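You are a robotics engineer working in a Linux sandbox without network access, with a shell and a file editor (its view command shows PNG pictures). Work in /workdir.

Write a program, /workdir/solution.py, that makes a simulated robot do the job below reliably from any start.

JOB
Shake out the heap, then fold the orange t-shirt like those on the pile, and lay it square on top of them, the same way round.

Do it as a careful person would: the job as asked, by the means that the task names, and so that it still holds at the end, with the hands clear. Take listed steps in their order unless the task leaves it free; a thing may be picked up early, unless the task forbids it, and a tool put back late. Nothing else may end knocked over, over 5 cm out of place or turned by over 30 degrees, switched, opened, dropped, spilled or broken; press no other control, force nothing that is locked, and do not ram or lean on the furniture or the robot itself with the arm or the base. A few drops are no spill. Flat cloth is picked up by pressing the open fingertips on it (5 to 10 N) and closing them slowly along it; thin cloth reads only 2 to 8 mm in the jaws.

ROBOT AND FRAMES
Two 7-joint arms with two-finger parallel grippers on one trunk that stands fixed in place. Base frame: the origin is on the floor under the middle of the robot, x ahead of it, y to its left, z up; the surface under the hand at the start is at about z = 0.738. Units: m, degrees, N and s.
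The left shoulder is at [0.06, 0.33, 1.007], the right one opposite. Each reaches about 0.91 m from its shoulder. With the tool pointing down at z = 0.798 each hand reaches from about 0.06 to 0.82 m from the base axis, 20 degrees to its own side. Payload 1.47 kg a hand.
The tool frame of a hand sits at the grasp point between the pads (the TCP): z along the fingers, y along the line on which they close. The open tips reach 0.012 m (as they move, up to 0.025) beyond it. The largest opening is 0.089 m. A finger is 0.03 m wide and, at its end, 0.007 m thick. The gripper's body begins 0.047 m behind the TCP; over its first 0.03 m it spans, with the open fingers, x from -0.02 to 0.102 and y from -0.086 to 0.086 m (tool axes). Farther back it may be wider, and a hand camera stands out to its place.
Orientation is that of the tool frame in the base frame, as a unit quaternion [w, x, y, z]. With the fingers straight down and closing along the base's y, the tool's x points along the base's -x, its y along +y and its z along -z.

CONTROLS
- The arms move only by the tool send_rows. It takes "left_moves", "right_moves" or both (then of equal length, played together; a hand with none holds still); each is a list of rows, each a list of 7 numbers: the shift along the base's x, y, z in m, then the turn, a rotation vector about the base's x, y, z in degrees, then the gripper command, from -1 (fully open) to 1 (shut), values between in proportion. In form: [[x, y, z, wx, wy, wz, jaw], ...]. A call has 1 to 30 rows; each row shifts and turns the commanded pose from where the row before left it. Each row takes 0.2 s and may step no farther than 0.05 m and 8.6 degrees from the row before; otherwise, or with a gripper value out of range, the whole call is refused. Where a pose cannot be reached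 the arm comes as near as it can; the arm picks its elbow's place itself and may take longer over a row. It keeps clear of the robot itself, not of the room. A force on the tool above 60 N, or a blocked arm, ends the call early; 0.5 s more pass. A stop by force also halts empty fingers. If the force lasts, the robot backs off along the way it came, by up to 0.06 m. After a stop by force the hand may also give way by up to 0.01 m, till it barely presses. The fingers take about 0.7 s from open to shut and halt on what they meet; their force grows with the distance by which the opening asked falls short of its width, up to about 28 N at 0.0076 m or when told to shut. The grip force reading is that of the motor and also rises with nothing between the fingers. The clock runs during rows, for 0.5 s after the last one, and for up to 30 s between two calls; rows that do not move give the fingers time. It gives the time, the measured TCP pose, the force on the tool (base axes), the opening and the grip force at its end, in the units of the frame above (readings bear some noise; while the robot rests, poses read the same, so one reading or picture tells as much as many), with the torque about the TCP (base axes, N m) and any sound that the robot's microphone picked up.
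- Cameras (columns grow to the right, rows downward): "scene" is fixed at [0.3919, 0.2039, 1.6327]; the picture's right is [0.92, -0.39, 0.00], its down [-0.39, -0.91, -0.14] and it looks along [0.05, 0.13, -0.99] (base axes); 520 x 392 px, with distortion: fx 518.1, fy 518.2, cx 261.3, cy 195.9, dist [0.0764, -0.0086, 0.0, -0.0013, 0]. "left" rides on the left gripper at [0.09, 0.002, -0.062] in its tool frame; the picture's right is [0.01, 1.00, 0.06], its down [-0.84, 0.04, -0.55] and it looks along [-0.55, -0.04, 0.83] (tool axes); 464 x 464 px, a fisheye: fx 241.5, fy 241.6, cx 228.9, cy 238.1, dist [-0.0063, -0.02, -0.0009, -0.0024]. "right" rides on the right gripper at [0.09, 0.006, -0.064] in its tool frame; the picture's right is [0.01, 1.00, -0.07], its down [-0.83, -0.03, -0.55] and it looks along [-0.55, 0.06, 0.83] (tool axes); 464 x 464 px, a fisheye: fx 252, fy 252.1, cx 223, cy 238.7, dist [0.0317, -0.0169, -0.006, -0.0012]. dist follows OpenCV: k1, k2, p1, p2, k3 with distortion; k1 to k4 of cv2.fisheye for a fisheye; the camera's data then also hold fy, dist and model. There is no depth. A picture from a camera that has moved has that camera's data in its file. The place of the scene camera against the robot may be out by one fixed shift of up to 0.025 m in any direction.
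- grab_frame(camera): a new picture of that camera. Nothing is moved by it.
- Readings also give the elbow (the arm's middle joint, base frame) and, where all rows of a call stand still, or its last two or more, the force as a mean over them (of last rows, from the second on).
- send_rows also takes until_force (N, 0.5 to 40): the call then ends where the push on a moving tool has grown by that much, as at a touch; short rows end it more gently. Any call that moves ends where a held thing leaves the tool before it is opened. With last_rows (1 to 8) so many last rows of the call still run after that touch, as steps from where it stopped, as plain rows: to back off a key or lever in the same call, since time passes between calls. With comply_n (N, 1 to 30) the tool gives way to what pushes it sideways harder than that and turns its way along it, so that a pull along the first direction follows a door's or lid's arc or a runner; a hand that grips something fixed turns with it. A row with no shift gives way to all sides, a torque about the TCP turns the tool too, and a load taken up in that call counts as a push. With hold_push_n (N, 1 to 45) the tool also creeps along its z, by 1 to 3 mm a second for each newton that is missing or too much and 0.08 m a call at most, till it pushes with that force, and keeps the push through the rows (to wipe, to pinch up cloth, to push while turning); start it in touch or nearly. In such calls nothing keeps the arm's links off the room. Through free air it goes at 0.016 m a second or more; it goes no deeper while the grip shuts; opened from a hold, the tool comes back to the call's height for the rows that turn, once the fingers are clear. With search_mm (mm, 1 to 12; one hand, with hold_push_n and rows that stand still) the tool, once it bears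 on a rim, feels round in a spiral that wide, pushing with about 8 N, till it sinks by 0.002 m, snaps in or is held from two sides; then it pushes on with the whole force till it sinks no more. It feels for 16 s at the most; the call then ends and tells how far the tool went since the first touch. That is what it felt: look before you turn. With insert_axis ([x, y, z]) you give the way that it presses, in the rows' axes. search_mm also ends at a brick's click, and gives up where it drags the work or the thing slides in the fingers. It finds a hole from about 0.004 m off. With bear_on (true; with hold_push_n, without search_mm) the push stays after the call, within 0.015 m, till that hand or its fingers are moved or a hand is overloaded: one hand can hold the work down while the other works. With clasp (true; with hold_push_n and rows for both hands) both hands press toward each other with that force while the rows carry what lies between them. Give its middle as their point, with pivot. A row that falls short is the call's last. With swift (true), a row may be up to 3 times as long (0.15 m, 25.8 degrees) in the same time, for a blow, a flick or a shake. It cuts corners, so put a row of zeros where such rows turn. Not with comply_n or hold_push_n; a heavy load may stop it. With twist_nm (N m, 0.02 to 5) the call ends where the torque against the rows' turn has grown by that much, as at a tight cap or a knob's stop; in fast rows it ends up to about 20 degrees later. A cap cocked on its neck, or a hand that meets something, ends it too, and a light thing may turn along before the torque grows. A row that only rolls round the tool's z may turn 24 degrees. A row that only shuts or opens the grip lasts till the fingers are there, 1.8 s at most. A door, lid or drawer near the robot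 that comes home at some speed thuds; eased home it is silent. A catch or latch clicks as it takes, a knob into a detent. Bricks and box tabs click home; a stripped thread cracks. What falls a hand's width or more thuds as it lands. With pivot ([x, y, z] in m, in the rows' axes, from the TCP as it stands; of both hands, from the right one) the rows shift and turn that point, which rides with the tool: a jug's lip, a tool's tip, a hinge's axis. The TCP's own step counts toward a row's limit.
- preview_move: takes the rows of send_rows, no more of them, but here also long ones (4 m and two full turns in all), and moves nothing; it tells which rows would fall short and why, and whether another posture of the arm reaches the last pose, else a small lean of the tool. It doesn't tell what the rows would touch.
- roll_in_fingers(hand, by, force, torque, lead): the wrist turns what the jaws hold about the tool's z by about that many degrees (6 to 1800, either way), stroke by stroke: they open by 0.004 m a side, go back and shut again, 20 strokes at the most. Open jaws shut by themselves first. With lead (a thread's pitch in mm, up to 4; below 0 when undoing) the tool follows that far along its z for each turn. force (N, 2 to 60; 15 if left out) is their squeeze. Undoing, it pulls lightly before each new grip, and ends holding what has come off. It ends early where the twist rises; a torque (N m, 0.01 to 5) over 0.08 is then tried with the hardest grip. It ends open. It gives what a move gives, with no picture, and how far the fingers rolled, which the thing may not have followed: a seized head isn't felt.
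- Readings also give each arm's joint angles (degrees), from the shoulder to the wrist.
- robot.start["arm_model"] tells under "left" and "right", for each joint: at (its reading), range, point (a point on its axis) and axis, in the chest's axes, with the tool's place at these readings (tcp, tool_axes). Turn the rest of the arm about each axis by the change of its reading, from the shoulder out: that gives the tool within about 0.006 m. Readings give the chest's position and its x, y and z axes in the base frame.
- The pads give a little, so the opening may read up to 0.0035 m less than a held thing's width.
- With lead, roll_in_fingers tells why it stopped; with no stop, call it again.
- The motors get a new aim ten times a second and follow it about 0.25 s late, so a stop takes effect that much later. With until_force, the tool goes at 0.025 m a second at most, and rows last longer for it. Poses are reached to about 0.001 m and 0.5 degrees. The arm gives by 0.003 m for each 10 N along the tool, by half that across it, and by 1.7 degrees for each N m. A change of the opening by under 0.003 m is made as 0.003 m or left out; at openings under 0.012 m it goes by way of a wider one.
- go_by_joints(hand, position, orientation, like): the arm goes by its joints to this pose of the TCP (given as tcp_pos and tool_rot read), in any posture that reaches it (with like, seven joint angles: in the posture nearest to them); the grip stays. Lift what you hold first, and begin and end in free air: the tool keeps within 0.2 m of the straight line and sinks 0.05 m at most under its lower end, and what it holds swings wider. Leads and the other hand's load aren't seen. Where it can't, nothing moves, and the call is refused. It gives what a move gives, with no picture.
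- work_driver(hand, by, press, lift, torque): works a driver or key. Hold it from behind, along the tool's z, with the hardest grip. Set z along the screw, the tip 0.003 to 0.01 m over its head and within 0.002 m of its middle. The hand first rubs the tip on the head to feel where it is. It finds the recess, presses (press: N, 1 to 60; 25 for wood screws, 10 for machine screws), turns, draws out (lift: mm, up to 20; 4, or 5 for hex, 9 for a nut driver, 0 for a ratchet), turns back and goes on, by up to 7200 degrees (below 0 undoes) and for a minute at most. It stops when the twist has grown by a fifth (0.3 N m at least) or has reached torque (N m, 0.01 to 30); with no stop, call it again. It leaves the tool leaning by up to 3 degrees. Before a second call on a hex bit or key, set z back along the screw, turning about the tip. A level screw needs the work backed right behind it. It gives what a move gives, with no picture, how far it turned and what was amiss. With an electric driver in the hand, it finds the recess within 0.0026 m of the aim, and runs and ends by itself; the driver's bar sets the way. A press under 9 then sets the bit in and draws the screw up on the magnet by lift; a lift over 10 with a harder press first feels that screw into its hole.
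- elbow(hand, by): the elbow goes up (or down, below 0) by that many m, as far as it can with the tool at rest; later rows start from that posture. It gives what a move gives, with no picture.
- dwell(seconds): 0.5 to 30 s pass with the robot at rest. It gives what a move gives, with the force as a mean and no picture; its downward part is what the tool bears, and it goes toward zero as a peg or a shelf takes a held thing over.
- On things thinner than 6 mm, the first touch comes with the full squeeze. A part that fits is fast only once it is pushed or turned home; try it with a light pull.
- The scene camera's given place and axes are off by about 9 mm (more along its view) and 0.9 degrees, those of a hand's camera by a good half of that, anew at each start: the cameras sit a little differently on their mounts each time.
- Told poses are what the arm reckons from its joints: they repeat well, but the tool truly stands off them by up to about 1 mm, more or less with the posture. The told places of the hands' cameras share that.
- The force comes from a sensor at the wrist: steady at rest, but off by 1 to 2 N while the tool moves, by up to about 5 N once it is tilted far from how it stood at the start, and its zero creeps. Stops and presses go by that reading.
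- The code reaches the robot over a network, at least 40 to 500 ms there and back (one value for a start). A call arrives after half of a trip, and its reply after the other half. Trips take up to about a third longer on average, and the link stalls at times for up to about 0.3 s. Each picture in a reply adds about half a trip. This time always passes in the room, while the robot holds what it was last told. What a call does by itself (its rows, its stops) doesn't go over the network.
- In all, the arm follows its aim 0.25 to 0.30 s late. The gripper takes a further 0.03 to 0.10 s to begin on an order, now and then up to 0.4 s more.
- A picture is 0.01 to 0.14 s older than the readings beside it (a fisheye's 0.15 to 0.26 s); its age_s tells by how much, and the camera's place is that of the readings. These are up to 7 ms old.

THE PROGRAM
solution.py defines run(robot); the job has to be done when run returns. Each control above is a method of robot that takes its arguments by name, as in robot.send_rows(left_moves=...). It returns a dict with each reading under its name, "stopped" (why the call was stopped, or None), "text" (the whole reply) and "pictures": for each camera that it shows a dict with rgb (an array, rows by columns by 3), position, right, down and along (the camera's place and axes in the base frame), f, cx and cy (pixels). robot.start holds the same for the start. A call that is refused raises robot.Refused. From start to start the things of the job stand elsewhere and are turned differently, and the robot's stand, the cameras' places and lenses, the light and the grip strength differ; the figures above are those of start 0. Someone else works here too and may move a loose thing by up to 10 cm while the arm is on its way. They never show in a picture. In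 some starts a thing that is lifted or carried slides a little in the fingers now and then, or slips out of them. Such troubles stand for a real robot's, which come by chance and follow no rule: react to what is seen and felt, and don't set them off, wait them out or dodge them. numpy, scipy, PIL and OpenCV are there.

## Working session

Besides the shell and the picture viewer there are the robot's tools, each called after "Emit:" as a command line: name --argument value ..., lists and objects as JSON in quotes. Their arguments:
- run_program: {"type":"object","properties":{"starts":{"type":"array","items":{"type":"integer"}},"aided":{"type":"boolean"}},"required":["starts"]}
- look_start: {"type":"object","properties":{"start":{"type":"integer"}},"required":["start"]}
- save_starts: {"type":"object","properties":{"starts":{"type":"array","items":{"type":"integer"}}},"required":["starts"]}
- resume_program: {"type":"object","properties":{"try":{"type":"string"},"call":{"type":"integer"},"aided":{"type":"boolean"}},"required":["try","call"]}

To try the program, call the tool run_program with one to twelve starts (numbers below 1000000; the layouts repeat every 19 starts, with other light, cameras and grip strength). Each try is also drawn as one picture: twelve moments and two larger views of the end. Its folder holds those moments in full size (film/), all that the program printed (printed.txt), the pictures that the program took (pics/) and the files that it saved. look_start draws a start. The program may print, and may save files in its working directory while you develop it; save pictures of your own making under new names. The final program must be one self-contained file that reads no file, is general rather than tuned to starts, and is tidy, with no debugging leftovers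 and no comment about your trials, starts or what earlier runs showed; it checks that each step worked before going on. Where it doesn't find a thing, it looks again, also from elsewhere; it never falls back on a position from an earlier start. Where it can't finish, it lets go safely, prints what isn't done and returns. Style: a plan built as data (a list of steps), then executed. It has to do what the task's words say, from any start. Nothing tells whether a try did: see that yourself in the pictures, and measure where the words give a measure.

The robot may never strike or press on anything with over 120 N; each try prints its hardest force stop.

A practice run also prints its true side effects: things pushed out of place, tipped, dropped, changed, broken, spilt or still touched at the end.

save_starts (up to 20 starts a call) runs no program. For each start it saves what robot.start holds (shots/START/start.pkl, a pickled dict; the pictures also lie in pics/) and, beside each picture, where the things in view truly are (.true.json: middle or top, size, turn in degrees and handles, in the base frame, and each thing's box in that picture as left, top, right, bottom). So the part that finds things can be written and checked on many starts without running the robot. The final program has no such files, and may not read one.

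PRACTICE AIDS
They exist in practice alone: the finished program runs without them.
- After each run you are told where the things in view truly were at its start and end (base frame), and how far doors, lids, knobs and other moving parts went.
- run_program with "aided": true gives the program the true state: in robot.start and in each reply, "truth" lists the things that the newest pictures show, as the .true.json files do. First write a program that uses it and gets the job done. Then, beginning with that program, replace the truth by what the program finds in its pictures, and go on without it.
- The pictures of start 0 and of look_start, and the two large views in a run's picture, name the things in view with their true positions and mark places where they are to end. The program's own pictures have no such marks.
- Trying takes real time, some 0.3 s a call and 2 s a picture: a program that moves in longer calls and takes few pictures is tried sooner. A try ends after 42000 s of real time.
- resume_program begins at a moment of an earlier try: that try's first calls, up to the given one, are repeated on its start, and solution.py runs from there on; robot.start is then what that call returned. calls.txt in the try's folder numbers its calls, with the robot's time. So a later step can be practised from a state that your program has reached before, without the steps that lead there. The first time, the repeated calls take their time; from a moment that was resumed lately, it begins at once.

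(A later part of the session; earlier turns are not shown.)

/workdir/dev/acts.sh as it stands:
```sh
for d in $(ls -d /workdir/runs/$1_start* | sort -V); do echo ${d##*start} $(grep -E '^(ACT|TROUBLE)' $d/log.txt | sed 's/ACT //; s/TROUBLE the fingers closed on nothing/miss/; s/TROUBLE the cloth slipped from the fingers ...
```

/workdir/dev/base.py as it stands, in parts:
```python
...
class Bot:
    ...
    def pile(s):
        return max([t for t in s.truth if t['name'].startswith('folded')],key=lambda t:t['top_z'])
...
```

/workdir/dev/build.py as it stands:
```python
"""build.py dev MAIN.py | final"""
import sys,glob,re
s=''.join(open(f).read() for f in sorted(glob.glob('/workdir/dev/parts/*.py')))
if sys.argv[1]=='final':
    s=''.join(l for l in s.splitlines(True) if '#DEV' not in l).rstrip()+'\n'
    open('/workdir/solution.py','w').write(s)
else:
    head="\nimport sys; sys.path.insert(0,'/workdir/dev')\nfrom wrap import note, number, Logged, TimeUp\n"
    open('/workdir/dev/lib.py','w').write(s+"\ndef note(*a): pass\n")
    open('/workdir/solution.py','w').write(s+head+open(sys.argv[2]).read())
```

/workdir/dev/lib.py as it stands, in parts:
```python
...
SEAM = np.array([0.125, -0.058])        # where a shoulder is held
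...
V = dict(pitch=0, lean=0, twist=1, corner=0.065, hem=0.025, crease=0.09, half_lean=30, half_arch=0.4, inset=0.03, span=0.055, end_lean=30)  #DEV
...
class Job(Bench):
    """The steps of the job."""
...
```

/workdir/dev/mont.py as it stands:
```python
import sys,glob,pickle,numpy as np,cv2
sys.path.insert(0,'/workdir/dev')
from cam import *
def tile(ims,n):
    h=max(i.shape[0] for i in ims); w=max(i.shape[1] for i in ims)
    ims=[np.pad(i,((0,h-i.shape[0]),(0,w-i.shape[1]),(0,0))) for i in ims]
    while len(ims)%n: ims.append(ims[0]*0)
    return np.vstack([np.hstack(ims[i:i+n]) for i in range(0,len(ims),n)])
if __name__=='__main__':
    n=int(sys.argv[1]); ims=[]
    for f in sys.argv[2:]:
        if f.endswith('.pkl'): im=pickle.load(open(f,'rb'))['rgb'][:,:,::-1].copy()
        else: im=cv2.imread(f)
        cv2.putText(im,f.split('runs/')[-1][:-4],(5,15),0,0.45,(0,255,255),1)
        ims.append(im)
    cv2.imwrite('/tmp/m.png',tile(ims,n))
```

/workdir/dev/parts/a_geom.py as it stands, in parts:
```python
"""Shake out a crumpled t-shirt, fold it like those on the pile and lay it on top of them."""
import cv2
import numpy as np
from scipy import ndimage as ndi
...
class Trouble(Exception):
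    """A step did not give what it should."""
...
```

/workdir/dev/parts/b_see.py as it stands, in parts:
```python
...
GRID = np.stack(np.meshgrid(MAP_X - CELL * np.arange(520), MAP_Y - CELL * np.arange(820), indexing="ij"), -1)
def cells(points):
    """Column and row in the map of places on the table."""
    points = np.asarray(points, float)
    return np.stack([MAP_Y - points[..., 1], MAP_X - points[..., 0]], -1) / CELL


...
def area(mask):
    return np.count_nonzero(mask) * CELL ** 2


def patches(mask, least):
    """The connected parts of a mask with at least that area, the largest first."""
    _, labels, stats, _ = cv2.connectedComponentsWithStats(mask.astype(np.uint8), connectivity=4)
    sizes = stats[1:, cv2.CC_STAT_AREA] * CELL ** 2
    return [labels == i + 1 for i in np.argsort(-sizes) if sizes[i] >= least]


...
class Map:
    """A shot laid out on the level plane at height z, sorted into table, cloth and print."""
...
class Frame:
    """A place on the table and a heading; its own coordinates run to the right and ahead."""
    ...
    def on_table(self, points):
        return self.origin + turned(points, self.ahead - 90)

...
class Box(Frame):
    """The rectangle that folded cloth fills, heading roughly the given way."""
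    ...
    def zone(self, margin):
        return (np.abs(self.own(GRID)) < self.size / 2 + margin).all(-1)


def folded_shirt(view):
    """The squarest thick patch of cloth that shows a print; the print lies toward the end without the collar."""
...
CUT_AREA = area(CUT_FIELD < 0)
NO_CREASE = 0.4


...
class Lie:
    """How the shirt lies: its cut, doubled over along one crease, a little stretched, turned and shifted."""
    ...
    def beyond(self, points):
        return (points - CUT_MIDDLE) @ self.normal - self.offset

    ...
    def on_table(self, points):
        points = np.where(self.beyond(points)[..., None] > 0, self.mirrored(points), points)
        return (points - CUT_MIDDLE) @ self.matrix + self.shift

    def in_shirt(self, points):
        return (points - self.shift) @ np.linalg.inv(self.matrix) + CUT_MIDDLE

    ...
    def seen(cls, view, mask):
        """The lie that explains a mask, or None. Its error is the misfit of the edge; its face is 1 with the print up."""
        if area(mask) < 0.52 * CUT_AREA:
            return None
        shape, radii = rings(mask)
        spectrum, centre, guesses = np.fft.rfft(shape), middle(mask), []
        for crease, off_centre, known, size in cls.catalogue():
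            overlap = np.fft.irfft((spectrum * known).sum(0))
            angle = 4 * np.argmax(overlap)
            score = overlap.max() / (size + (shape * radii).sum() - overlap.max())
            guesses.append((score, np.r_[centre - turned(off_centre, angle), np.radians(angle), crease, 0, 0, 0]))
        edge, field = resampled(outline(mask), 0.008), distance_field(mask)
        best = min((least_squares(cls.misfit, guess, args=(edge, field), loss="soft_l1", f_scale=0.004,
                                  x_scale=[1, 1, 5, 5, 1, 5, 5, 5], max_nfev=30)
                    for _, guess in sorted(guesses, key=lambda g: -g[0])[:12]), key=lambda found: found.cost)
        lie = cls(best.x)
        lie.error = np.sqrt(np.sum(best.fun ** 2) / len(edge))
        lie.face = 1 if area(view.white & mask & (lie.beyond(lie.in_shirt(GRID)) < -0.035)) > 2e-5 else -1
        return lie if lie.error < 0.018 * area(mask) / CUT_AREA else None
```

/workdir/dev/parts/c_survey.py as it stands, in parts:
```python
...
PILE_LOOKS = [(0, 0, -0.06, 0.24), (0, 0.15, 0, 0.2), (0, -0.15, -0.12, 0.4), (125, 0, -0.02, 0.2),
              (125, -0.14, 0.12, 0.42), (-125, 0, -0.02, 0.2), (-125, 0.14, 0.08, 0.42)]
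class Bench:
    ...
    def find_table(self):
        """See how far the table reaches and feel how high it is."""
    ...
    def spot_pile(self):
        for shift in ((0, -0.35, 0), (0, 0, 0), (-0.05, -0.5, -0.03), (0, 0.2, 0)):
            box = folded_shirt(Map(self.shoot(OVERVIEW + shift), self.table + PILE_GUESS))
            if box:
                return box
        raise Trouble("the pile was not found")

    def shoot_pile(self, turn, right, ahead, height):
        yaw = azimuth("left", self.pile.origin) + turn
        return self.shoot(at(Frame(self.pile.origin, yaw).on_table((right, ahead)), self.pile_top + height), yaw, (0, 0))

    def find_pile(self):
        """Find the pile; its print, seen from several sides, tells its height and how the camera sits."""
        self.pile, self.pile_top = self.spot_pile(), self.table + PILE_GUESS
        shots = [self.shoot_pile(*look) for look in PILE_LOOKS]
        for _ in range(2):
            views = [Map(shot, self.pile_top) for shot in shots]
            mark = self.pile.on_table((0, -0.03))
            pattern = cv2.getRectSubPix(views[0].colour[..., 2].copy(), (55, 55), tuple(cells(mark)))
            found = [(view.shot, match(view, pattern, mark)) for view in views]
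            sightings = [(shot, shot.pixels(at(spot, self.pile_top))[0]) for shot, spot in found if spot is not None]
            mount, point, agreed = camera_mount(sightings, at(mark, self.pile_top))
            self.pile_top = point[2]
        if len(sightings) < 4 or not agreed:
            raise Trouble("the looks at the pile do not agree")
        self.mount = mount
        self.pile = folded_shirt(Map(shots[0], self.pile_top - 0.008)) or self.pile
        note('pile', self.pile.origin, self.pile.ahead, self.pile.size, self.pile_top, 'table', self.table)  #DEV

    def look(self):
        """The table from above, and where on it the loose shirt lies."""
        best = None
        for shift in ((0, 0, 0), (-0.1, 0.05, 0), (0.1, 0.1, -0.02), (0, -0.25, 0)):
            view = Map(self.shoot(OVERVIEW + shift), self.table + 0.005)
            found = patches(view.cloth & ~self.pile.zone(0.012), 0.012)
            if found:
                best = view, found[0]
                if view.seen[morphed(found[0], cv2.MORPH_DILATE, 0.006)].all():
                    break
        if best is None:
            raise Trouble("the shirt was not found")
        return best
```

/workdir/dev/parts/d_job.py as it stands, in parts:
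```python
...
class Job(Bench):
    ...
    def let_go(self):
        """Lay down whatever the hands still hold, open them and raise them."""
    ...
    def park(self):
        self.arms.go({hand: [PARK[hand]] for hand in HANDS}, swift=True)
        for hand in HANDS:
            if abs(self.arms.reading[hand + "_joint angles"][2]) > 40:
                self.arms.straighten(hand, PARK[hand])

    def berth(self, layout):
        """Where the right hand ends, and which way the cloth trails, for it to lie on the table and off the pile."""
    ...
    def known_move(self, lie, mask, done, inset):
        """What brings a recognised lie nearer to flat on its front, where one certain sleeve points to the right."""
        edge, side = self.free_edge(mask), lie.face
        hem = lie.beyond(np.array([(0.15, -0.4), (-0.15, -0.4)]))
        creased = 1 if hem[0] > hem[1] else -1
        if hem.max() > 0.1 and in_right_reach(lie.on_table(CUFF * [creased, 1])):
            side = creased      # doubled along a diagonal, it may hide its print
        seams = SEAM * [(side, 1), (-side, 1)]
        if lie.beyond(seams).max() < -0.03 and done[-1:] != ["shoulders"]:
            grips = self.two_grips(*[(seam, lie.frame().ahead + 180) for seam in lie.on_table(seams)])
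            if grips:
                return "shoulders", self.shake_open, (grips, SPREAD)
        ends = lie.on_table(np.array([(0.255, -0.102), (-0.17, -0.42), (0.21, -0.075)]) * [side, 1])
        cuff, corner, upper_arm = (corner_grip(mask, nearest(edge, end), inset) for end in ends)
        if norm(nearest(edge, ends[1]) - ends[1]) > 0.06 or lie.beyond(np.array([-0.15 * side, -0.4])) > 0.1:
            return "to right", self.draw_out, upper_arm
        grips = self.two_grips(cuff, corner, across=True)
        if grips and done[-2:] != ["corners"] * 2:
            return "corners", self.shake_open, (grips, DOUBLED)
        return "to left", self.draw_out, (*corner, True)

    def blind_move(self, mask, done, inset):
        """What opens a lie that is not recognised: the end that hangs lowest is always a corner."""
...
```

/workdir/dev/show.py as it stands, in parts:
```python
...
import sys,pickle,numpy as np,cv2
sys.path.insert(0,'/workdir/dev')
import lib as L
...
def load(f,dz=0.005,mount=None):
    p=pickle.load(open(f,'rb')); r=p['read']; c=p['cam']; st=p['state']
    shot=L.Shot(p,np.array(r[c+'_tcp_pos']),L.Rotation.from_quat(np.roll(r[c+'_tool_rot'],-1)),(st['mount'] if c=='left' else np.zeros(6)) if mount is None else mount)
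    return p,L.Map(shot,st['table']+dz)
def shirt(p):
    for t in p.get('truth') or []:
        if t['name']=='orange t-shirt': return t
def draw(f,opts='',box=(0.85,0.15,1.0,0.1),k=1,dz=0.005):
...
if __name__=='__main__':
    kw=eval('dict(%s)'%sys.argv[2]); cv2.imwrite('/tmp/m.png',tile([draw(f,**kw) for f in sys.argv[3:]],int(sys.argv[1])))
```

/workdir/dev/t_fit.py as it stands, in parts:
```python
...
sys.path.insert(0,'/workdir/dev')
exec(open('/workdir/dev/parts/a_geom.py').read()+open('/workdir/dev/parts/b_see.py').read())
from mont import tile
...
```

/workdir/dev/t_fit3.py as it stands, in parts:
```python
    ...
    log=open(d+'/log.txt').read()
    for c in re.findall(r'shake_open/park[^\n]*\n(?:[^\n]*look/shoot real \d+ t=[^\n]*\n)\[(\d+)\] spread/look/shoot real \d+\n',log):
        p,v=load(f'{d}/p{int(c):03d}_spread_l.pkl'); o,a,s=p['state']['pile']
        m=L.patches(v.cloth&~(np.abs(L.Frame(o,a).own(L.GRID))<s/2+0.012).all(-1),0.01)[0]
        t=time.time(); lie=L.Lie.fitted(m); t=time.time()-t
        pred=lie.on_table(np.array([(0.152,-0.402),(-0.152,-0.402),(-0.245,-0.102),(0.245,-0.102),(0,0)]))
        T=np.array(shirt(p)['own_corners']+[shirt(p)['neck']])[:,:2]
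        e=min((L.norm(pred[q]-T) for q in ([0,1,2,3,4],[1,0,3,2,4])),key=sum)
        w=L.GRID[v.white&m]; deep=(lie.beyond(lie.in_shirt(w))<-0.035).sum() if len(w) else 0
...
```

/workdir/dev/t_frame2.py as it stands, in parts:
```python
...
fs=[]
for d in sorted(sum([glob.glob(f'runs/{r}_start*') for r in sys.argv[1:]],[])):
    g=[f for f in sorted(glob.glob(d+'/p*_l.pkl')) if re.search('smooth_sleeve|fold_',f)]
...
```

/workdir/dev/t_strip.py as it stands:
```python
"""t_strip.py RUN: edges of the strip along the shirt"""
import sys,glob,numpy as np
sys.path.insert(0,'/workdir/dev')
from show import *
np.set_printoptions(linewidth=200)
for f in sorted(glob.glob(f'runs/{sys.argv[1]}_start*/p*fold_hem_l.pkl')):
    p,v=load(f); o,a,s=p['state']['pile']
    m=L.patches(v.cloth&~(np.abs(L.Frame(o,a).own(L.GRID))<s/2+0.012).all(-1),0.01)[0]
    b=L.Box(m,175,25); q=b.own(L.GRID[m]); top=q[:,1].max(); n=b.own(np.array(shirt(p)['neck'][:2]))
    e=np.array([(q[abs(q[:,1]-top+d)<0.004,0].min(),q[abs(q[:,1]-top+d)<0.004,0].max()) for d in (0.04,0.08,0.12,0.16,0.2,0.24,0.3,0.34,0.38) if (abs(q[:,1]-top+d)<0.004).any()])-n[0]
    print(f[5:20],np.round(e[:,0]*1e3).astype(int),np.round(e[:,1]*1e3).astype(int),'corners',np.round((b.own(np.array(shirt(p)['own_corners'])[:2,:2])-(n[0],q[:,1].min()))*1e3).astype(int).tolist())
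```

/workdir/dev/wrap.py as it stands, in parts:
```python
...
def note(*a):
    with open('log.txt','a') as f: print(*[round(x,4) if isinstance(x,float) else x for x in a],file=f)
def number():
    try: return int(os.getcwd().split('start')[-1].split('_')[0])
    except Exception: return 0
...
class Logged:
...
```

```bash
cd /workdir && python - <<'E'
f='dev/parts/c_survey.py'; s=open(f).read()
s=s.replace('''        self.mount = mount
        self.pile = folded_shirt(Map(shots[0], self.pile_top - 0.008)) or self.pile
        note('pile', self.pile.origin, self.pile.ahead, self.pile.size, self.pile_top, 'table', self.table)  #DEV
''','''        self.mount = mount
        self.measure_pile()

    def measure_pile(self):
        """See from right above it how the pile stands now."""
        box = folded_shirt(Map(self.shoot_pile(*PILE_LOOKS[0]), self.pile_top - 0.008))
        if not box:
            self.pile = self.spot_pile()
            raise Trouble("the pile is not where it was")
        self.pile = box
        note('pile', self.pile.origin, self.pile.ahead, self.pile.size, self.pile_top, 'table', self.table)  #DEV
''')
s=s.replace('''            found = patches(view.cloth & ~self.pile.zone(0.012), 0.012)
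''','''            if area(view.bare & self.pile.zone(-0.015)) > 0.003:
                note('PILE MOVED')  #DEV
                self.pile = self.spot_pile()
                self.measure_pile()
            found = patches(view.cloth & ~self.pile.zone(0.012), 0.012)
''')
open(f,'w').write(s)
f='dev/parts/a_geom.py'; s=open(f).read()
s=s.replace('import cv2\n','from collections import namedtuple\n\nimport cv2\n',1)
open(f,'w').write(s)
E
cat > dev/parts/e_plan.py <<'E'


# ---------------------------------------------------------------- the plan

# Each step checks its own result. One that has used up its tries sends the job back to the step named in "back".
Step = namedtuple("Step", "name action details tries back")
SHAKE = "shake the shirt out flat"
PLAN = [
    Step("find the table", Job.find_table, (), 3, None),
    Step("find the pile", Job.find_pile, (), 3, None),
    Step(SHAKE, Job.spread, (), 2, None),
    Step("smooth one sleeve", Job.smooth_sleeve, (1,), 1, SHAKE),
    Step("smooth the other sleeve", Job.smooth_sleeve, (-1,), 1, SHAKE),
    Step("fold in one corner of the hem", Job.fold_corner, (1,), 3, SHAKE),
    Step("fold in one side and its sleeve", Job.fold_sleeve, (1,), 3, SHAKE),
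    Step("fold in the other corner of the hem", Job.fold_corner, (-1,), 3, SHAKE),
    Step("fold in the other side and its sleeve", Job.fold_sleeve, (-1,), 3, SHAKE),
    Step("fold the hem up to the shoulders", Job.fold_hem, (), 3, SHAKE),
    Step("look at the pile again", Job.measure_pile, (), 3, None),
    Step("lay the shirt on the pile", Job.lay_on_pile, (), 2, SHAKE),
    Step("see that it lies square on the pile", Job.check_pile, (), 1, SHAKE),
]
ROUNDS = 5


def carry_out(job, step):
    """Try a step; gives what went wrong last, or None once it has worked."""
    for _ in range(step.tries):
        try:
            step.action(job, *step.details)
            return None
        except (Trouble, job.robot.Refused) as trouble:
            fault = str(trouble)
            note('TROUBLE', step.name, ':', fault)  #DEV
            job.let_go()
    return fault


def run(robot):
    job, index, rounds = Job(robot), 0, 1
    robot.job = job  #DEV
    while index < len(PLAN):
        step = PLAN[index]
        robot.limit = robot.limits[step.name != SHAKE]  #DEV
        fault = carry_out(job, step)
        if not fault:
            index += 1
        elif step.back and rounds < ROUNDS:
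            index, rounds = [earlier.name for earlier in PLAN].index(step.back), rounds + 1
        else:
            print(f"Not done, as {fault}: " + "; ".join(left.name for left in PLAN[index:]))
            return
    print("The shirt lies folded on the pile.")
E
cat > dev/m_full.py <<'E'
import traceback
whole_job=run
def run(robot):
    robot=Logged(robot); robot.limits=(3000,5400); N=number()%12
    V.update(hem=(0.005,-0.01)[N%2],half_arch=(0.3,0.45)[N//2%2],inset=(0.042,0.052)[N//3%2],end_lean=(0,25)[N//6],twist=(1,1,0)[N%3],lean=(0,0,30)[N%3])
    note('VARIANT',V)
    try: whole_job(robot)
    except (Exception,TimeUp) as e:
        note(traceback.format_exc()); print('EXC',repr(e)[:100])
E
cat > dev/m_mock.py <<'E'
whole_job=run
def run(robot):
    C=robot.cloth; z0=robot.z0
    robot=Logged(robot); robot.limits=(1e9,1e9); N=number()
    if N>=100: return whole_job(robot)
    j=robot.job=Job(robot)
    j.find_table(); j.find_pile(); b=j.berth(SPREAD); j.shirt=F=Frame(b.on_table((-SEAM[0],SEAM[1])),b.ahead+180)
    def put(stage):
        q=C.uv.copy()
        if stage>0: q[:,0]=np.where(abs(q[:,0])>0.088,np.sign(q[:,0])*0.176-q[:,0],q[:,0])
        if stage>1: q[:,1]=np.where(q[:,1]<-0.205,-0.41-q[:,1],q[:,1])
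        C.p=np.c_[F.on_table(q),np.full(len(q),z0)]; C.v*=0
    for step in PLAN[3:]:
        if step.action!=Job.check_pile: put({Job.fold_hem:1,Job.lay_on_pile:2}.get(step.action,0))
        print(step.name,carry_out(j,step._replace(tries=1)))
E
sed -i 's/def note(\*a): pass/import sys\\ndef note(*a): pass/' dev/build.py
python dev/build.py dev dev/m_mock.py && (timeout 250 python dev/mock2.py 101 2>&1 | tail -8 & timeout 250 python dev/mock2.py 3 2>&1 | tail -22; wait); grep -E '^(ACT|TROUBLE|CHECK)' /tmp/runs/x_start101/log.txt | tr '\n' ';' | cut -c1-900
```

```text
smooth one sleeve None
smooth the other sleeve None
fold in one corner of the hem the hem's corner did not stay folded in
fold in one side and its sleeve the side did not stay folded in
fold in the other corner of the hem the hem's corner did not stay folded in
fold in the other side and its sleeve None
fold the hem up to the shoulders the folded shirt is not of the pile's size
look at the pile again None
lay the shirt on the pile None
see that it lies square on the pile None
3 ok 164 mount [ 0.0029  0.0024  0.0035  0.0027  0.0039 -0.0039] pile [0.409 0.03 ] 0.6 0.733
Not done, as the hem's corner did not stay folded in: fold in one corner of the hem; fold in one side and its sleeve; fold in the other corner of the hem; fold in the other side and its sleeve; fold the hem up to the shoulders; look at the pile again; lay the shirt on the pile; see that it lies square on the pile
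101 ok 952 mount [ 0.0012 -0.0036 -0.0034 -0.0009  0.0097 -0.0013] pile [0.588 0.031] 39.6 0.742
ACT R;ACT B;TROUBLE the fingers closed on nothing;ACT L;ACT B;ACT Lk;ACT Rk;ACT Lk;ACT Bk;ACT Lk;ACT R;ACT B;ACT Ck;CHECK corner 0.1536;TROUBLE fold in one corner of the hem : the hem's corner did not stay folded in;CHECK corner 0.1527;TROUBLE fold in one corner of the hem : the hem's corner did not stay folded in;CHECK corner 0.1522;TROUBLE fold in one corner of the hem : the hem's corner did not stay folded in;ACT Bk;TROUBLE the fingers closed on nothing;ACT Bk;TROUBLE the fingers closed on nothing;ACT Bk;ACT Ck;CHECK corner 0.1526;TROUBLE fold in one corner of the hem : the hem's corner did not stay folded in;CHECK corner 0.1526;TROUBLE fold in one corner of the hem : the hem's corner did not stay folded in;CHECK corner 0.1521;TROUBLE fold in one corner of the hem : the hem's corner did not stay folded in;ACT Bk;TROUBLE the fingers closed on nothing;ACT Bk;TROUBLE the fingers closed o
```

```bash
cd /workdir && cat > dev/t_policy.py <<'E'
"""what the policy would do at the saved looks after two-handed moves"""
import sys,glob,re,numpy as np,cv2,types
sys.path.insert(0,'/workdir/dev')
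from show import *
ims=[];k=0.5
for d in sorted(sum([glob.glob(f'runs/{r}_start*') for r in sys.argv[1:]],[])):
    log=open(d+'/log.txt').read()
    for c in re.findall(r'shake_open/park[^\n]*\n(?:[^\n]*look/shoot real \d+ t=[^\n]*\n)\[(\d+)\] spread/look/shoot real \d+\n',log):
        f=f'{d}/p{int(c):03d}_spread_l.pkl'; p,v=load(f); o,a,s=p['state']['pile']
        j=L.Job.__new__(L.Job); j.pile=L.Box.__new__(L.Box); j.pile.origin,j.pile.ahead,j.pile.size=o,a,s; j.room=np.ones(L.GRID.shape[:2]); j.table=p['state']['table']; j.puzzles=0
        m=L.patches(v.cloth&~j.pile.zone(0.012),0.01)[0]; lie=L.Lie.seen(v,m)
        name,_,det=j.known_move(lie,m,['corners'],0.018) if lie else j.blind_move(m,['corners'],0.018)
        im=draw(f,'',(1.1,0.06,1.3,-0.3),k); px=lambda q: np.round((L.cells(q)+0.5)*k-0.5).astype(np.int32)
        for q in ([g.place for g in det[0].values()] if isinstance(det[0],dict) else [det[0]]): cv2.circle(im,tuple(px(q).tolist()),3,(255,255,0),-1)
        a_=px([0.76,0.9]); b_=px([0.22,0.2]); im=im[a_[1]:b_[1],a_[0]:b_[0]].copy()
        cv2.putText(im,f"{d.split('start')[1]}/{c} {lie and lie.face} {name}",(1,10),0,0.36,(0,255,255),1); ims.append(im)
cv2.imwrite('/tmp/m.png',tile(ims,10))
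E
python dev/t_policy.py 010
```

```text
(no output)
```

View /tmp/m.png

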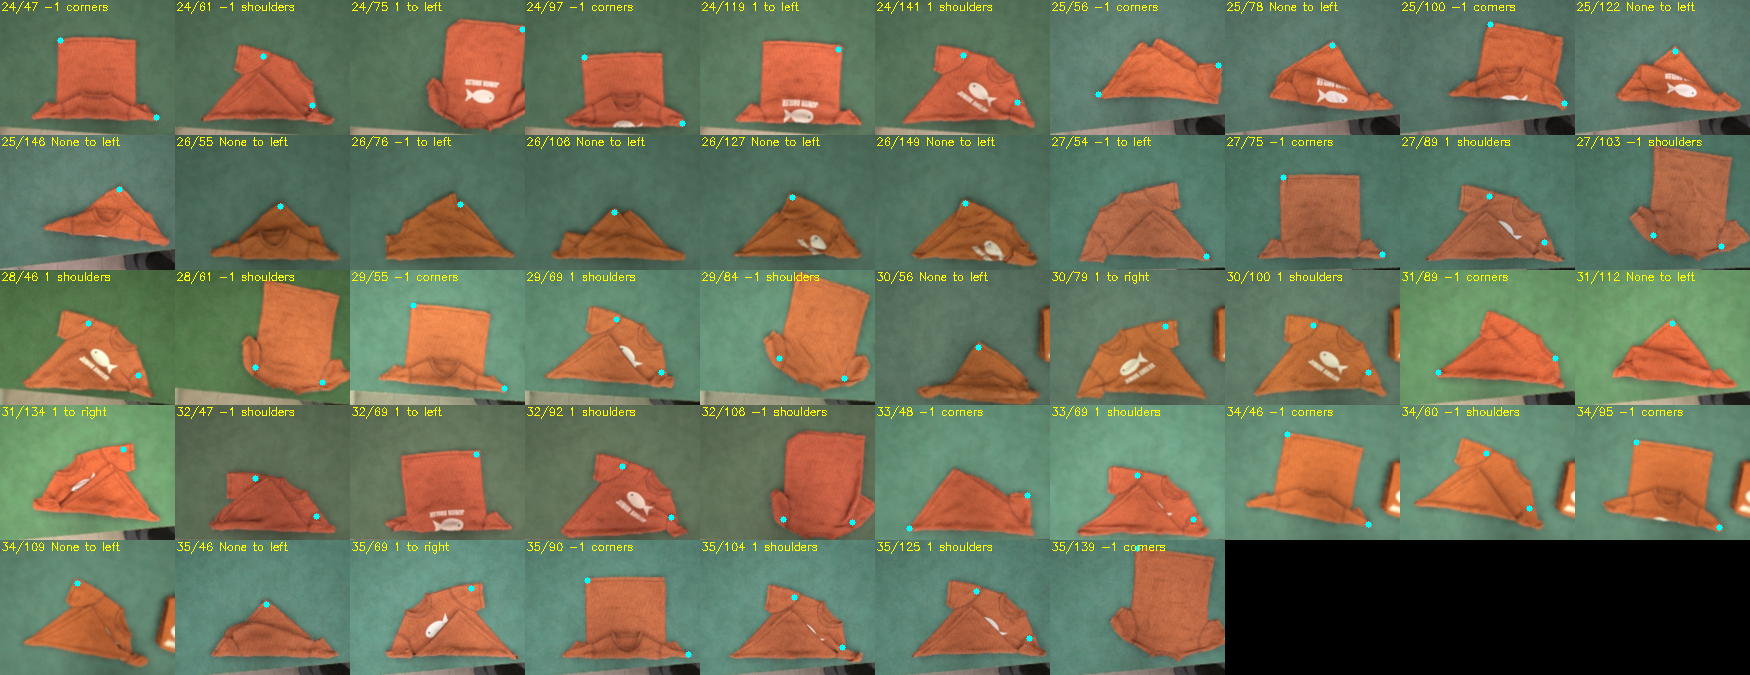

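```bash
cd /workdir && python - <<'E'
f='dev/parts/d_job.py'; s=open(f).read()
s=s.replace('''        hem = lie.beyond(np.array([(0.15, -0.4), (-0.15, -0.4)]))
''','''        hem = np.abs(lie.beyond(np.array([(0.15, -0.4), (-0.15, -0.4)])))
''').replace("if hem.max() > 0.1 and in_right_reach","if hem.min() < 0.1 and lie.offset < 0.09 and in_right_reach")
open(f,'w').write(s)
f='dev/parts/b_see.py'; s=open(f).read()
s=s.replace('''        lie.face = 1 if area(view.white & mask & (lie.beyond(lie.in_shirt(GRID)) < -0.035)) > 2e-5 else -1
''','''        print_shows = area(view.white & mask & (lie.beyond(lie.in_shirt(GRID)) < -0.035)) > 2e-5
        lie.face = 1 if print_shows == (lie.beyond(PRINT) < 0) else -1
''').replace("NO_CREASE = 0.4\n","PRINT = np.array([0, -0.165])\nNO_CREASE = 0.4\n")
open(f,'w').write(s)
f='dev/acts.sh'; s=open(f).read()
s=s.replace("s/ACT //;","s/ACT //; s/TROUBLE \\(.*\\) : \\(.*\\)/[\\1: \\2]/;")
open(f,'w').write(s)
E
python dev/build.py dev dev/m_full.py && python dev/t_policy.py 010
```

```text
(no output)
```

Emit:
run_program --starts '[36,37,38,39,40,41,42,43,44,45,46,47]' --aided true

```text
start 36: the program ran to its end; ended at 314 s after 192 calls; force stops 0; side effects: none; picture: runs/011_start36/film.png
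truly, at the start (base frame, m): orange t-shirt middle [0.458, 0.369, 0.769], its own corners (two of the hem, then the upper outer ends) [[0.526, 0.393, 0.74], [0.465, 0.396, 0.761], [0.397, 0.442, 0.739], [0.541, 0.306, 0.739]], the middle of its top edge [0.394, 0.385, 0.742], 18% lying open; folded orange t-shirt middle [0.501, 0.125, 0.767]; folded orange t-shirt middle [0.507, 0.131, 0.748]
truly, at the end (base frame, m): orange t-shirt middle [0.484, 0.132, 0.791], its own corners (two of the hem, then the upper outer ends) [[0.567, 0.128, 0.779], [0.568, 0.106, 0.785], [0.51, 0.185, 0.784], [0.488, 0.091, 0.798]], the middle of its top edge [0.578, 0.126, 0.777], 24% lying open
The shirt lies folded on the pile.

start 37: the program ran to its end; ended at 355 s after 230 calls; force stops 0; side effects: none; picture: runs/011_start37/film.png
truly, at the start (base frame, m): orange t-shirt middle [0.487, 0.341, 0.777], its own corners (two of the hem, then the upper outer ends) [[0.566, 0.341, 0.747], [0.494, 0.336, 0.747], [0.443, 0.442, 0.747], [0.537, 0.261, 0.747]], the middle of its top edge [0.405, 0.368, 0.751], 20% lying open; folded orange t-shirt middle [0.469, -0.024, 0.775]; folded orange t-shirt middle [0.475, -0.02, 0.755]
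truly, at the end (base frame, m): orange t-shirt middle [0.452, -0.034, 0.802], its own corners (two of the hem, then the upper outer ends) [[0.507, -0.036, 0.795], [0.549, -0.043, 0.791], [0.485, -0.023, 0.812], [0.423, -0.034, 0.817]], the middle of its top edge [0.563, -0.045, 0.787], 24% lying open
The shirt lies folded on the pile.

start 38: the program ran to its end; ended at 498 s after 266 calls; force stops 0; side effects: none; picture: runs/011_start38/film.png
truly, at the start (base frame, m): orange t-shirt middle [0.524, 0.34, 0.77], its own corners (two of the hem, then the upper outer ends) [[0.446, 0.345, 0.74], [0.518, 0.346, 0.74], [0.562, 0.237, 0.739], [0.479, 0.423, 0.739]], the middle of its top edge [0.605, 0.308, 0.743], 21% lying open; folded orange t-shirt middle [0.486, 0.068, 0.768]; folded orange t-shirt middle [0.489, 0.075, 0.748]
truly, at the end (base frame, m): orange t-shirt middle [0.47, 0.075, 0.799], its own corners (two of the hem, then the upper outer ends) [[0.556, 0.088, 0.78], [0.472, 0.049, 0.812], [0.474, 0.12, 0.801], [0.51, 0.03, 0.79]], the middle of its top edge [0.585, 0.095, 0.78], 24% lying open
The shirt lies folded on the pile.

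start 39: the program ran to its end; ended at 328 s after 150 calls; force stops 0; side effects: none; picture: runs/011_start39/film.png
truly, at the start (base frame, m): orange t-shirt middle [0.48, 0.391, 0.784], its own corners (two of the hem, then the upper outer ends) [[0.473, 0.347, 0.751], [0.453, 0.398, 0.751], [0.471, 0.507, 0.75], [0.537, 0.351, 0.75]], the middle of its top edge [0.481, 0.421, 0.806], 19% lying open; folded orange t-shirt middle [0.44, 0.143, 0.779]; folded orange t-shirt middle [0.445, 0.149, 0.759]
truly, at the end (base frame, m): orange t-shirt middle [0.442, 0.567, 0.767], its own corners (two of the hem, then the upper outer ends) [[0.431, 0.427, 0.754], [0.437, 0.406, 0.751], [0.487, 0.598, 0.75], [0.382, 0.708, 0.75]], the middle of its top edge [0.452, 0.668, 0.765], 33% lying open; folded orange t-shirt middle [0.44, 0.143, 0.779]; folded orange t-shirt middle [0.445, 0.149, 0.759]
EXC TimeUp()

start 40: the program ran to its end; ended at 424 s after 218 calls; force stops 0; side effects: none; picture: runs/011_start40/film.png
truly, at the start (base frame, m): orange t-shirt middle [0.425, 0.317, 0.777], its own corners (two of the hem, then the upper outer ends) [[0.487, 0.31, 0.751], [0.462, 0.292, 0.751], [0.425, 0.234, 0.751], [0.423, 0.4, 0.751]], the middle of its top edge [0.373, 0.266, 0.764], 22% lying open; folded orange t-shirt middle [0.44, 0.075, 0.779]; folded orange t-shirt middle [0.442, 0.083, 0.759]
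truly, at the end (base frame, m): orange t-shirt middle [0.439, 0.07, 0.802], its own corners (two of the hem, then the upper outer ends) [[0.53, 0.119, 0.805], [0.512, 0.101, 0.808], [0.423, 0.116, 0.8], [0.459, 0.022, 0.811]], the middle of its top edge [0.531, 0.121, 0.809], 24% lying open
The shirt lies folded on the pile.

start 41: the program ran to its end; ended at 345 s after 141 calls; force stops 0; side effects: none; picture: runs/011_start41/film.png
truly, at the start (base frame, m): orange t-shirt middle [0.424, 0.315, 0.768], its own corners (two of the hem, then the upper outer ends) [[0.399, 0.257, 0.734], [0.407, 0.298, 0.734], [0.48, 0.309, 0.734], [0.466, 0.228, 0.734]], the middle of its top edge [0.431, 0.382, 0.734], 19% lying open; folded orange t-shirt middle [0.409, 0.03, 0.762]; folded orange t-shirt middle [0.414, 0.036, 0.743]
truly, at the end (base frame, m): orange t-shirt middle [0.436, 0.429, 0.738], its own corners (two of the hem, then the upper outer ends) [[0.635, 0.569, 0.734], [0.653, 0.263, 0.735], [0.348, 0.226, 0.734], [0.351, 0.607, 0.734]], the middle of its top edge [0.246, 0.436, 0.735], 92% lying open; folded orange t-shirt middle [0.414, 0.036, 0.743]; folded orange t-shirt middle [0.409, 0.03, 0.762]
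EXC TimeUp()

start 42: the program ran to its end; ended at 426 s after 242 calls; force stops 0; side effects: none; picture: runs/011_start42/film.png
truly, at the start (base frame, m): orange t-shirt middle [0.437, 0.426, 0.769], its own corners (two of the hem, then the upper outer ends) [[0.447, 0.373, 0.74], [0.42, 0.418, 0.74], [0.44, 0.478, 0.739], [0.518, 0.372, 0.739]], the middle of its top edge [0.443, 0.486, 0.764], 19% lying open; folded orange t-shirt middle [0.418, 0.063, 0.768]; folded orange t-shirt middle [0.422, 0.07, 0.748]
truly, at the end (base frame, m): orange t-shirt middle [0.378, 0.079, 0.798], its own corners (two of the hem, then the upper outer ends) [[0.465, 0.085, 0.829], [0.441, -0.038, 0.784], [0.384, 0.096, 0.787], [0.346, 0.053, 0.828]], the middle of its top edge [0.451, 0.096, 0.809], 25% lying open
The shirt lies folded on the pile.

start 43: the program ran to its end; ended at 332 s after 161 calls; force stops 0; side effects: shop tee is still touched; picture: runs/011_start43/film.png
truly, at the start (base frame, m): orange t-shirt middle [0.474, 0.322, 0.775], its own corners (two of the hem, then the upper outer ends) [[0.482, 0.288, 0.741], [0.505, 0.311, 0.741], [0.534, 0.381, 0.74], [0.551, 0.248, 0.744]], the middle of its top edge [0.456, 0.385, 0.745], 17% lying open; folded orange t-shirt middle [0.401, -0.004, 0.769]; folded orange t-shirt middle [0.406, 0.003, 0.749]
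truly, at the end (base frame, m): orange t-shirt middle [0.385, 0.527, 1.0], its own corners (two of the hem, then the upper outer ends) [[0.392, 0.741, 1.084], [0.378, 0.587, 0.956], [0.391, 0.249, 1.096], [0.402, 0.642, 0.803]], the middle of its top edge [0.377, 0.399, 0.884], 14% lying open; folded orange t-shirt middle [0.401, -0.004, 0.769]; folded orange t-shirt middle [0.406, 0.003, 0.749]
EXC TimeUp()

start 44: the program ran to its end; ended at 343 s after 147 calls; force stops 0; side effects: shop tee is still touched; picture: runs/011_start44/film.png
truly, at the start (base frame, m): orange t-shirt middle [0.538, 0.315, 0.775], its own corners (two of the hem, then the upper outer ends) [[0.586, 0.234, 0.744], [0.559, 0.271, 0.744], [0.558, 0.392, 0.743], [0.588, 0.269, 0.773]], the middle of its top edge [0.53, 0.364, 0.759], 17% lying open; folded orange t-shirt middle [0.588, 0.03, 0.772]; folded orange t-shirt middle [0.588, 0.039, 0.752]
truly, at the end (base frame, m): orange t-shirt middle [0.461, 0.472, 0.749], its own corners (two of the hem, then the upper outer ends) [[0.549, 0.431, 0.754], [0.351, 0.226, 0.763], [0.648, 0.345, 0.753], [0.387, 0.737, 0.767]], the middle of its top edge [0.579, 0.594, 0.744], 64% lying open; folded orange t-shirt middle [0.588, 0.039, 0.752]; folded orange t-shirt middle [0.588, 0.03, 0.772]
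EXC TimeUp()

start 45: the program ran to its end; ended at 306 s after 189 calls; force stops 0; side effects: none; picture: runs/011_start45/film.png
truly, at the start (base frame, m): orange t-shirt middle [0.449, 0.378, 0.774], its own corners (two of the hem, then the upper outer ends) [[0.528, 0.385, 0.743], [0.456, 0.374, 0.743], [0.397, 0.475, 0.743], [0.505, 0.303, 0.743]], the middle of its top edge [0.365, 0.398, 0.747], 20% lying open; folded orange t-shirt middle [0.47, -0.006, 0.772]; folded orange t-shirt middle [0.476, 0.0, 0.752]
truly, at the end (base frame, m): orange t-shirt middle [0.475, -0.001, 0.798], its own corners (two of the hem, then the upper outer ends) [[0.557, -0.029, 0.802], [0.554, -0.005, 0.81], [0.464, 0.032, 0.81], [0.459, -0.035, 0.823]], the middle of its top edge [0.556, -0.009, 0.814], 21% lying open
The shirt lies folded on the pile.

start 46: the program ran to its end; ended at 445 s after 257 calls; force stops 0; side effects: none; picture: runs/011_start46/film.png
truly, at the start (base frame, m): orange t-shirt middle [0.486, 0.363, 0.772], its own corners (two of the hem, then the upper outer ends) [[0.56, 0.378, 0.745], [0.492, 0.387, 0.745], [0.406, 0.407, 0.789], [0.538, 0.294, 0.744]], the middle of its top edge [0.397, 0.407, 0.749], 19% lying open; folded orange t-shirt middle [0.492, 0.043, 0.773]; folded orange t-shirt middle [0.499, 0.047, 0.753]
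truly, at the end (base frame, m): orange t-shirt middle [0.478, 0.048, 0.798], its own corners (two of the hem, then the upper outer ends) [[0.578, 0.018, 0.803], [0.561, 0.002, 0.805], [0.498, 0.077, 0.792], [0.485, 0.004, 0.809]], the middle of its top edge [0.584, 0.047, 0.806], 25% lying open
The shirt lies folded on the pile.

start 47: the program ran to its end; ended at 402 s after 232 calls; force stops 0; side effects: none; picture: runs/011_start47/film.png
truly, at the start (base frame, m): orange t-shirt middle [0.486, 0.336, 0.774], its own corners (two of the hem, then the upper outer ends) [[0.565, 0.334, 0.743], [0.493, 0.331, 0.743], [0.446, 0.439, 0.743], [0.534, 0.255, 0.743]], the middle of its top edge [0.405, 0.366, 0.747], 20% lying open; folded orange t-shirt middle [0.439, 0.03, 0.771]; folded orange t-shirt middle [0.446, 0.034, 0.752]
truly, at the end (base frame, m): orange t-shirt middle [0.431, 0.025, 0.797], its own corners (two of the hem, then the upper outer ends) [[0.524, -0.019, 0.796], [0.513, 0.029, 0.798], [0.431, 0.06, 0.801], [0.455, -0.023, 0.796]], the middle of its top edge [0.534, -0.002, 0.798], 22% lying open
The shirt lies folded on the pile.
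```

```bash
cd /workdir && bash dev/acts.sh 011 && for n in 36 37 38 40 42 45 46 47; do echo $n $(grep -E '^CHECK' runs/011_start$n/log.txt | sed 's/CHECK //' | uniq | tr '\n' ';' | cut -c1-420); done; python dev/t_strip.py 011
cat > dev/ends.py <<'E'
"""ends.py RUN k starts: flat, strip, packet and the end, one row a start"""
import sys,glob,re,numpy as np,cv2
sys.path.insert(0,'/workdir/dev')
from show import *
k=float(sys.argv[2]); rows=[]; S=int(250*k)
for n in sys.argv[3:]:
    d=f'runs/{sys.argv[1]}_start{n}' if '_' not in n else 'runs/'+n; g=lambda pat: sorted(glob.glob(f'{d}/p*_{pat}.pkl')); ims=[]
    def top(f,r):
        c=np.array(shirt(pickle.load(open(f,'rb')))['centre']); return draw(f,'t',(c[0]+r,c[0]-r,c[1]+r,c[1]-r),S*0.001/r)
    def raw(f,c=(232,170),r=130): return pickle.load(open(f,'rb'))['rgb'][c[1]-r:c[1]+r,c[0]-r:c[0]+r,::-1]
    def pile(f):
        o=pickle.load(open(f,'rb'))['state']['pile'][0]; return draw(f,'tp',(o[0]+0.17,o[0]-0.17,o[1]+0.17,o[1]-0.17),S*0.001/0.17,0.05)
    for fn in (lambda:top(g('smooth_sleeve_l')[-1],0.27),lambda:top(g('fold_sleeve_l')[-1],0.24),lambda:raw(g('fold_hem_r')[-1],r=160),lambda:top(g('fold_hem_l')[-1],0.16),lambda:raw(g('lay_on_pile_r')[-3],r=160),lambda:pile(g('check_pile_l')[-2]),lambda:raw(g('check_pile_l')[-1])):
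        try: ims.append(cv2.resize(fn(),(S,S),interpolation=cv2.INTER_CUBIC))
        except Exception as e: ims.append(np.zeros((S,S,3),np.uint8))
    rows+=ims
cv2.imwrite('/tmp/m.png',tile(rows,7))
E
python dev/ends.py 011 1.05 36 37 38 40 42 45 46 47
```

```text
36 R B L B Ck [look at the pile again: the pile is not where it was]
37 R B Ck slip [fold in one side and its sleeve: the sleeve does not lie open] [fold in one side and its sleeve: the sleeve does not lie open] [fold in one side and its sleeve: the sleeve does not lie open] Ck [look at the pile again: the pile was not found]
38 R R B L B L R B Lk R B Ck slip [look at the pile again: the pile was not found]
39 R R B Bk Ck Lk R B slip L R R R
40 R R B Ck Lk B Ck [look at the pile again: the pile was not found]
41 R R R R R B Lk B Ck Bk Ck
42 R B Ck slip Lk B Bk Lk B Ck [look at the pile again: the pile is not where it was]
43 R B Bk Ck Lk R B L B Ck Lk B
44 R R B Bk slip L R R R R R R B Rk
45 R B Bk Ck slip [look at the pile again: the pile was not found]
46 R R B Lk B L R B Lk B Ck [look at the pile again: the pile was not found]
47 R B Ck [fold in one side and its sleeve: the sleeve does not lie open] [fold in one side and its sleeve: the sleeve does not lie open] [fold in one side and its sleeve: the sleeve does not lie open] Ck [look at the pile again: the pile was not found]
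36 corner 0.0677;sleeve 0.0863;corner 0.0725;sleeve 0.0839;packet [0.4047 0.4736] 163.3142 [0.1611 0.2175] 0.9931;packet [0.4047 0.4736] 163.3142 [0.1612 0.2175] 0.993;final [-0.0028 0.0029] [0.0154 0.015 ] 73.48 [-0.0167 -0.0472];
37 corner 0.063;corner 0.0556;sleeve 0.0949;corner 0.0718;sleeve 0.0971;packet [0.4065 0.4383] 172.2152 [0.1806 0.2135] 0.9574;packet [0.4063 0.4385] 172.2152 [0.1803 0.2131] 0.9581;final [0.0181 0.0033] [-0.0004 -0.0018] 72.8 [ 0.0013 -0.0395];
38 corner 0.0659;sleeve 0.0805;corner 0.0665;sleeve 0.0843;packet [0.4472 0.4475] 168.374 [0.1662 0.2191] 0.9783;packet [0.4467 0.4475] 168.374 [0.1662 0.2188] 0.9791;final [0. 0.014] [ 0.0193 -0.0042] 88.04 [-0.0127 -0.0236];
40 corner 0.0702;sleeve 0.0841;corner 0.0621;sleeve 0.0896;packet [0.3807 0.4383] 176.387 [0.1685 0.2217] 0.989;packet [0.3811 0.4382] 176.387 [0.168 0.2215] 0.9888;final [0.0156 0.0119] [-0.0035 -0.0041] 77.12 [ 0.0045 -0.0331];
42 corner 0.0612;sleeve 0.0832;corner 0.0743;sleeve 0.0883;packet [0.3327 0.4111] -178.3517 [0.1701 0.2098] 0.9911;packet [0.3325 0.4114] -178.3517 [0.1698 0.2097] 0.9917;final [0.0256 0.0014] [0.0471 0.0423] 10.88 [-0.0398 -0.0913];
45 corner 0.0605;sleeve 0.0794;corner 0.0618;sleeve 0.0888;packet [0.343 0.4358] -177.1611 [0.1612 0.2017] 0.984;packet [0.3433 0.4354] -177.1611 [0.1609 0.2015] 0.9838;final [-0.0033 0.0165] [ 0.0178 -0.0112] 71.24 [-0.017 -0.0257];
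46 corner 0.0631;sleeve 0.0831;corner 0.0789;sleeve 0.1009;packet [0.358 0.4269] 178.8997 [0.1779 0.2128] 0.98;packet [0.358 0.4287] 180.8997 [0.1776 0.2128] 0.9832;final [0.01 0.0066] [0.0126 0.0087] 81.56 [-0.0011 -0.0534];
47 corner 0.063;corner 0.0601;sleeve 0.0832;corner 0.0673;sleeve 0.0987;packet [0.3914 0.4469] 175.0367 [0.1706 0.2158] 0.9722;packet [0.3913 0.4474] 175.0367 [0.1707 0.2159] 0.9714;final [0.0127 0.0104] [-0.0028 0.0024] 78.84 [ 0.0128 -0.0476];
011_start36/p14 [-72 -75 -78 -80 -79 -76 -74 -72 -67] [89 89 82 78 83 83 80 77 72] corners [[-4, 20], [7, 23]]
011_start36/p15 [-69 -71 -73 -72 -70] [92 89 88 90 93] corners [[-3, 188], [11, 191]]
011_start37/p18 [-101 -107  -95  -88  -81  -78  -69  -66  -59] [80 85 81 71 72 69 70 68 68] corners [[18, 32], [29, 24]]
011_start37/p19 [-101 -110 -103  -95  -83] [79 84 79 69 68] corners [[-6, 177], [-3, 194]]
011_start38/p21 [-72 -83 -84 -83 -83 -83 -73 -66 -66] [72 76 75 79 78 78 75 71 67] corners [[-13, 10], [22, 42]]
011_start38/p22 [-76 -85 -88 -88 -93] [74 76 78 81 82] corners [[-19, 191], [5, 182]]
011_start40/p17 [ -84  -94  -98 -100  -98  -96  -92  -87  -81] [76 74 72 72 70 68 60 57 53] corners [[-29, 7], [-10, 38]]
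011_start40/p18 [-83 -89 -93 -91 -88 -12] [ 76  76  76  78  80 -10] corners [[-24, 196], [-6, 190]]
011_start42/p19 [-83 -91 -91 -93 -91 -89 -86 -84 -80] [75 77 75 71 61 67 68 66 60] corners [[2, 30], [-10, 34]]
011_start42/p20 [-89 -88 -88 -87 -90] [75 80 83 83 76] corners [[-10, 194], [-13, 184]]
011_start45/p14 [-84 -87 -81 -78 -75 -78 -66 -71 -75] [78 82 75 72 72 67 57 54 47] corners [[-18, 26], [7, 30]]
011_start45/p15 [-84 -86 -84 -82 -70] [79 82 75 75 73] corners [[-19, 180], [7, 192]]
011_start46/p20 [-102 -104  -94  -92  -92  -90  -86  -81  -79] [78 82 74 70 74 70 68 67 65] corners [[-12, 16], [-5, 30]]
011_start46/p21 [-106 -103 -100  -95  -91] [81 81 74 75 75] corners [[-29, 195], [-24, 192]]
011_start47/p18 [ -94 -102  -89  -88  -83  -80  -80  -75  -70] [78 79 70 67 69 69 65 60 59] corners [[-32, 10], [21, 35]]
011_start47/p19 [ -92 -103  -95  -88  -83] [79 78 70 70 71] corners [[-38, 190], [5, 186]]
```

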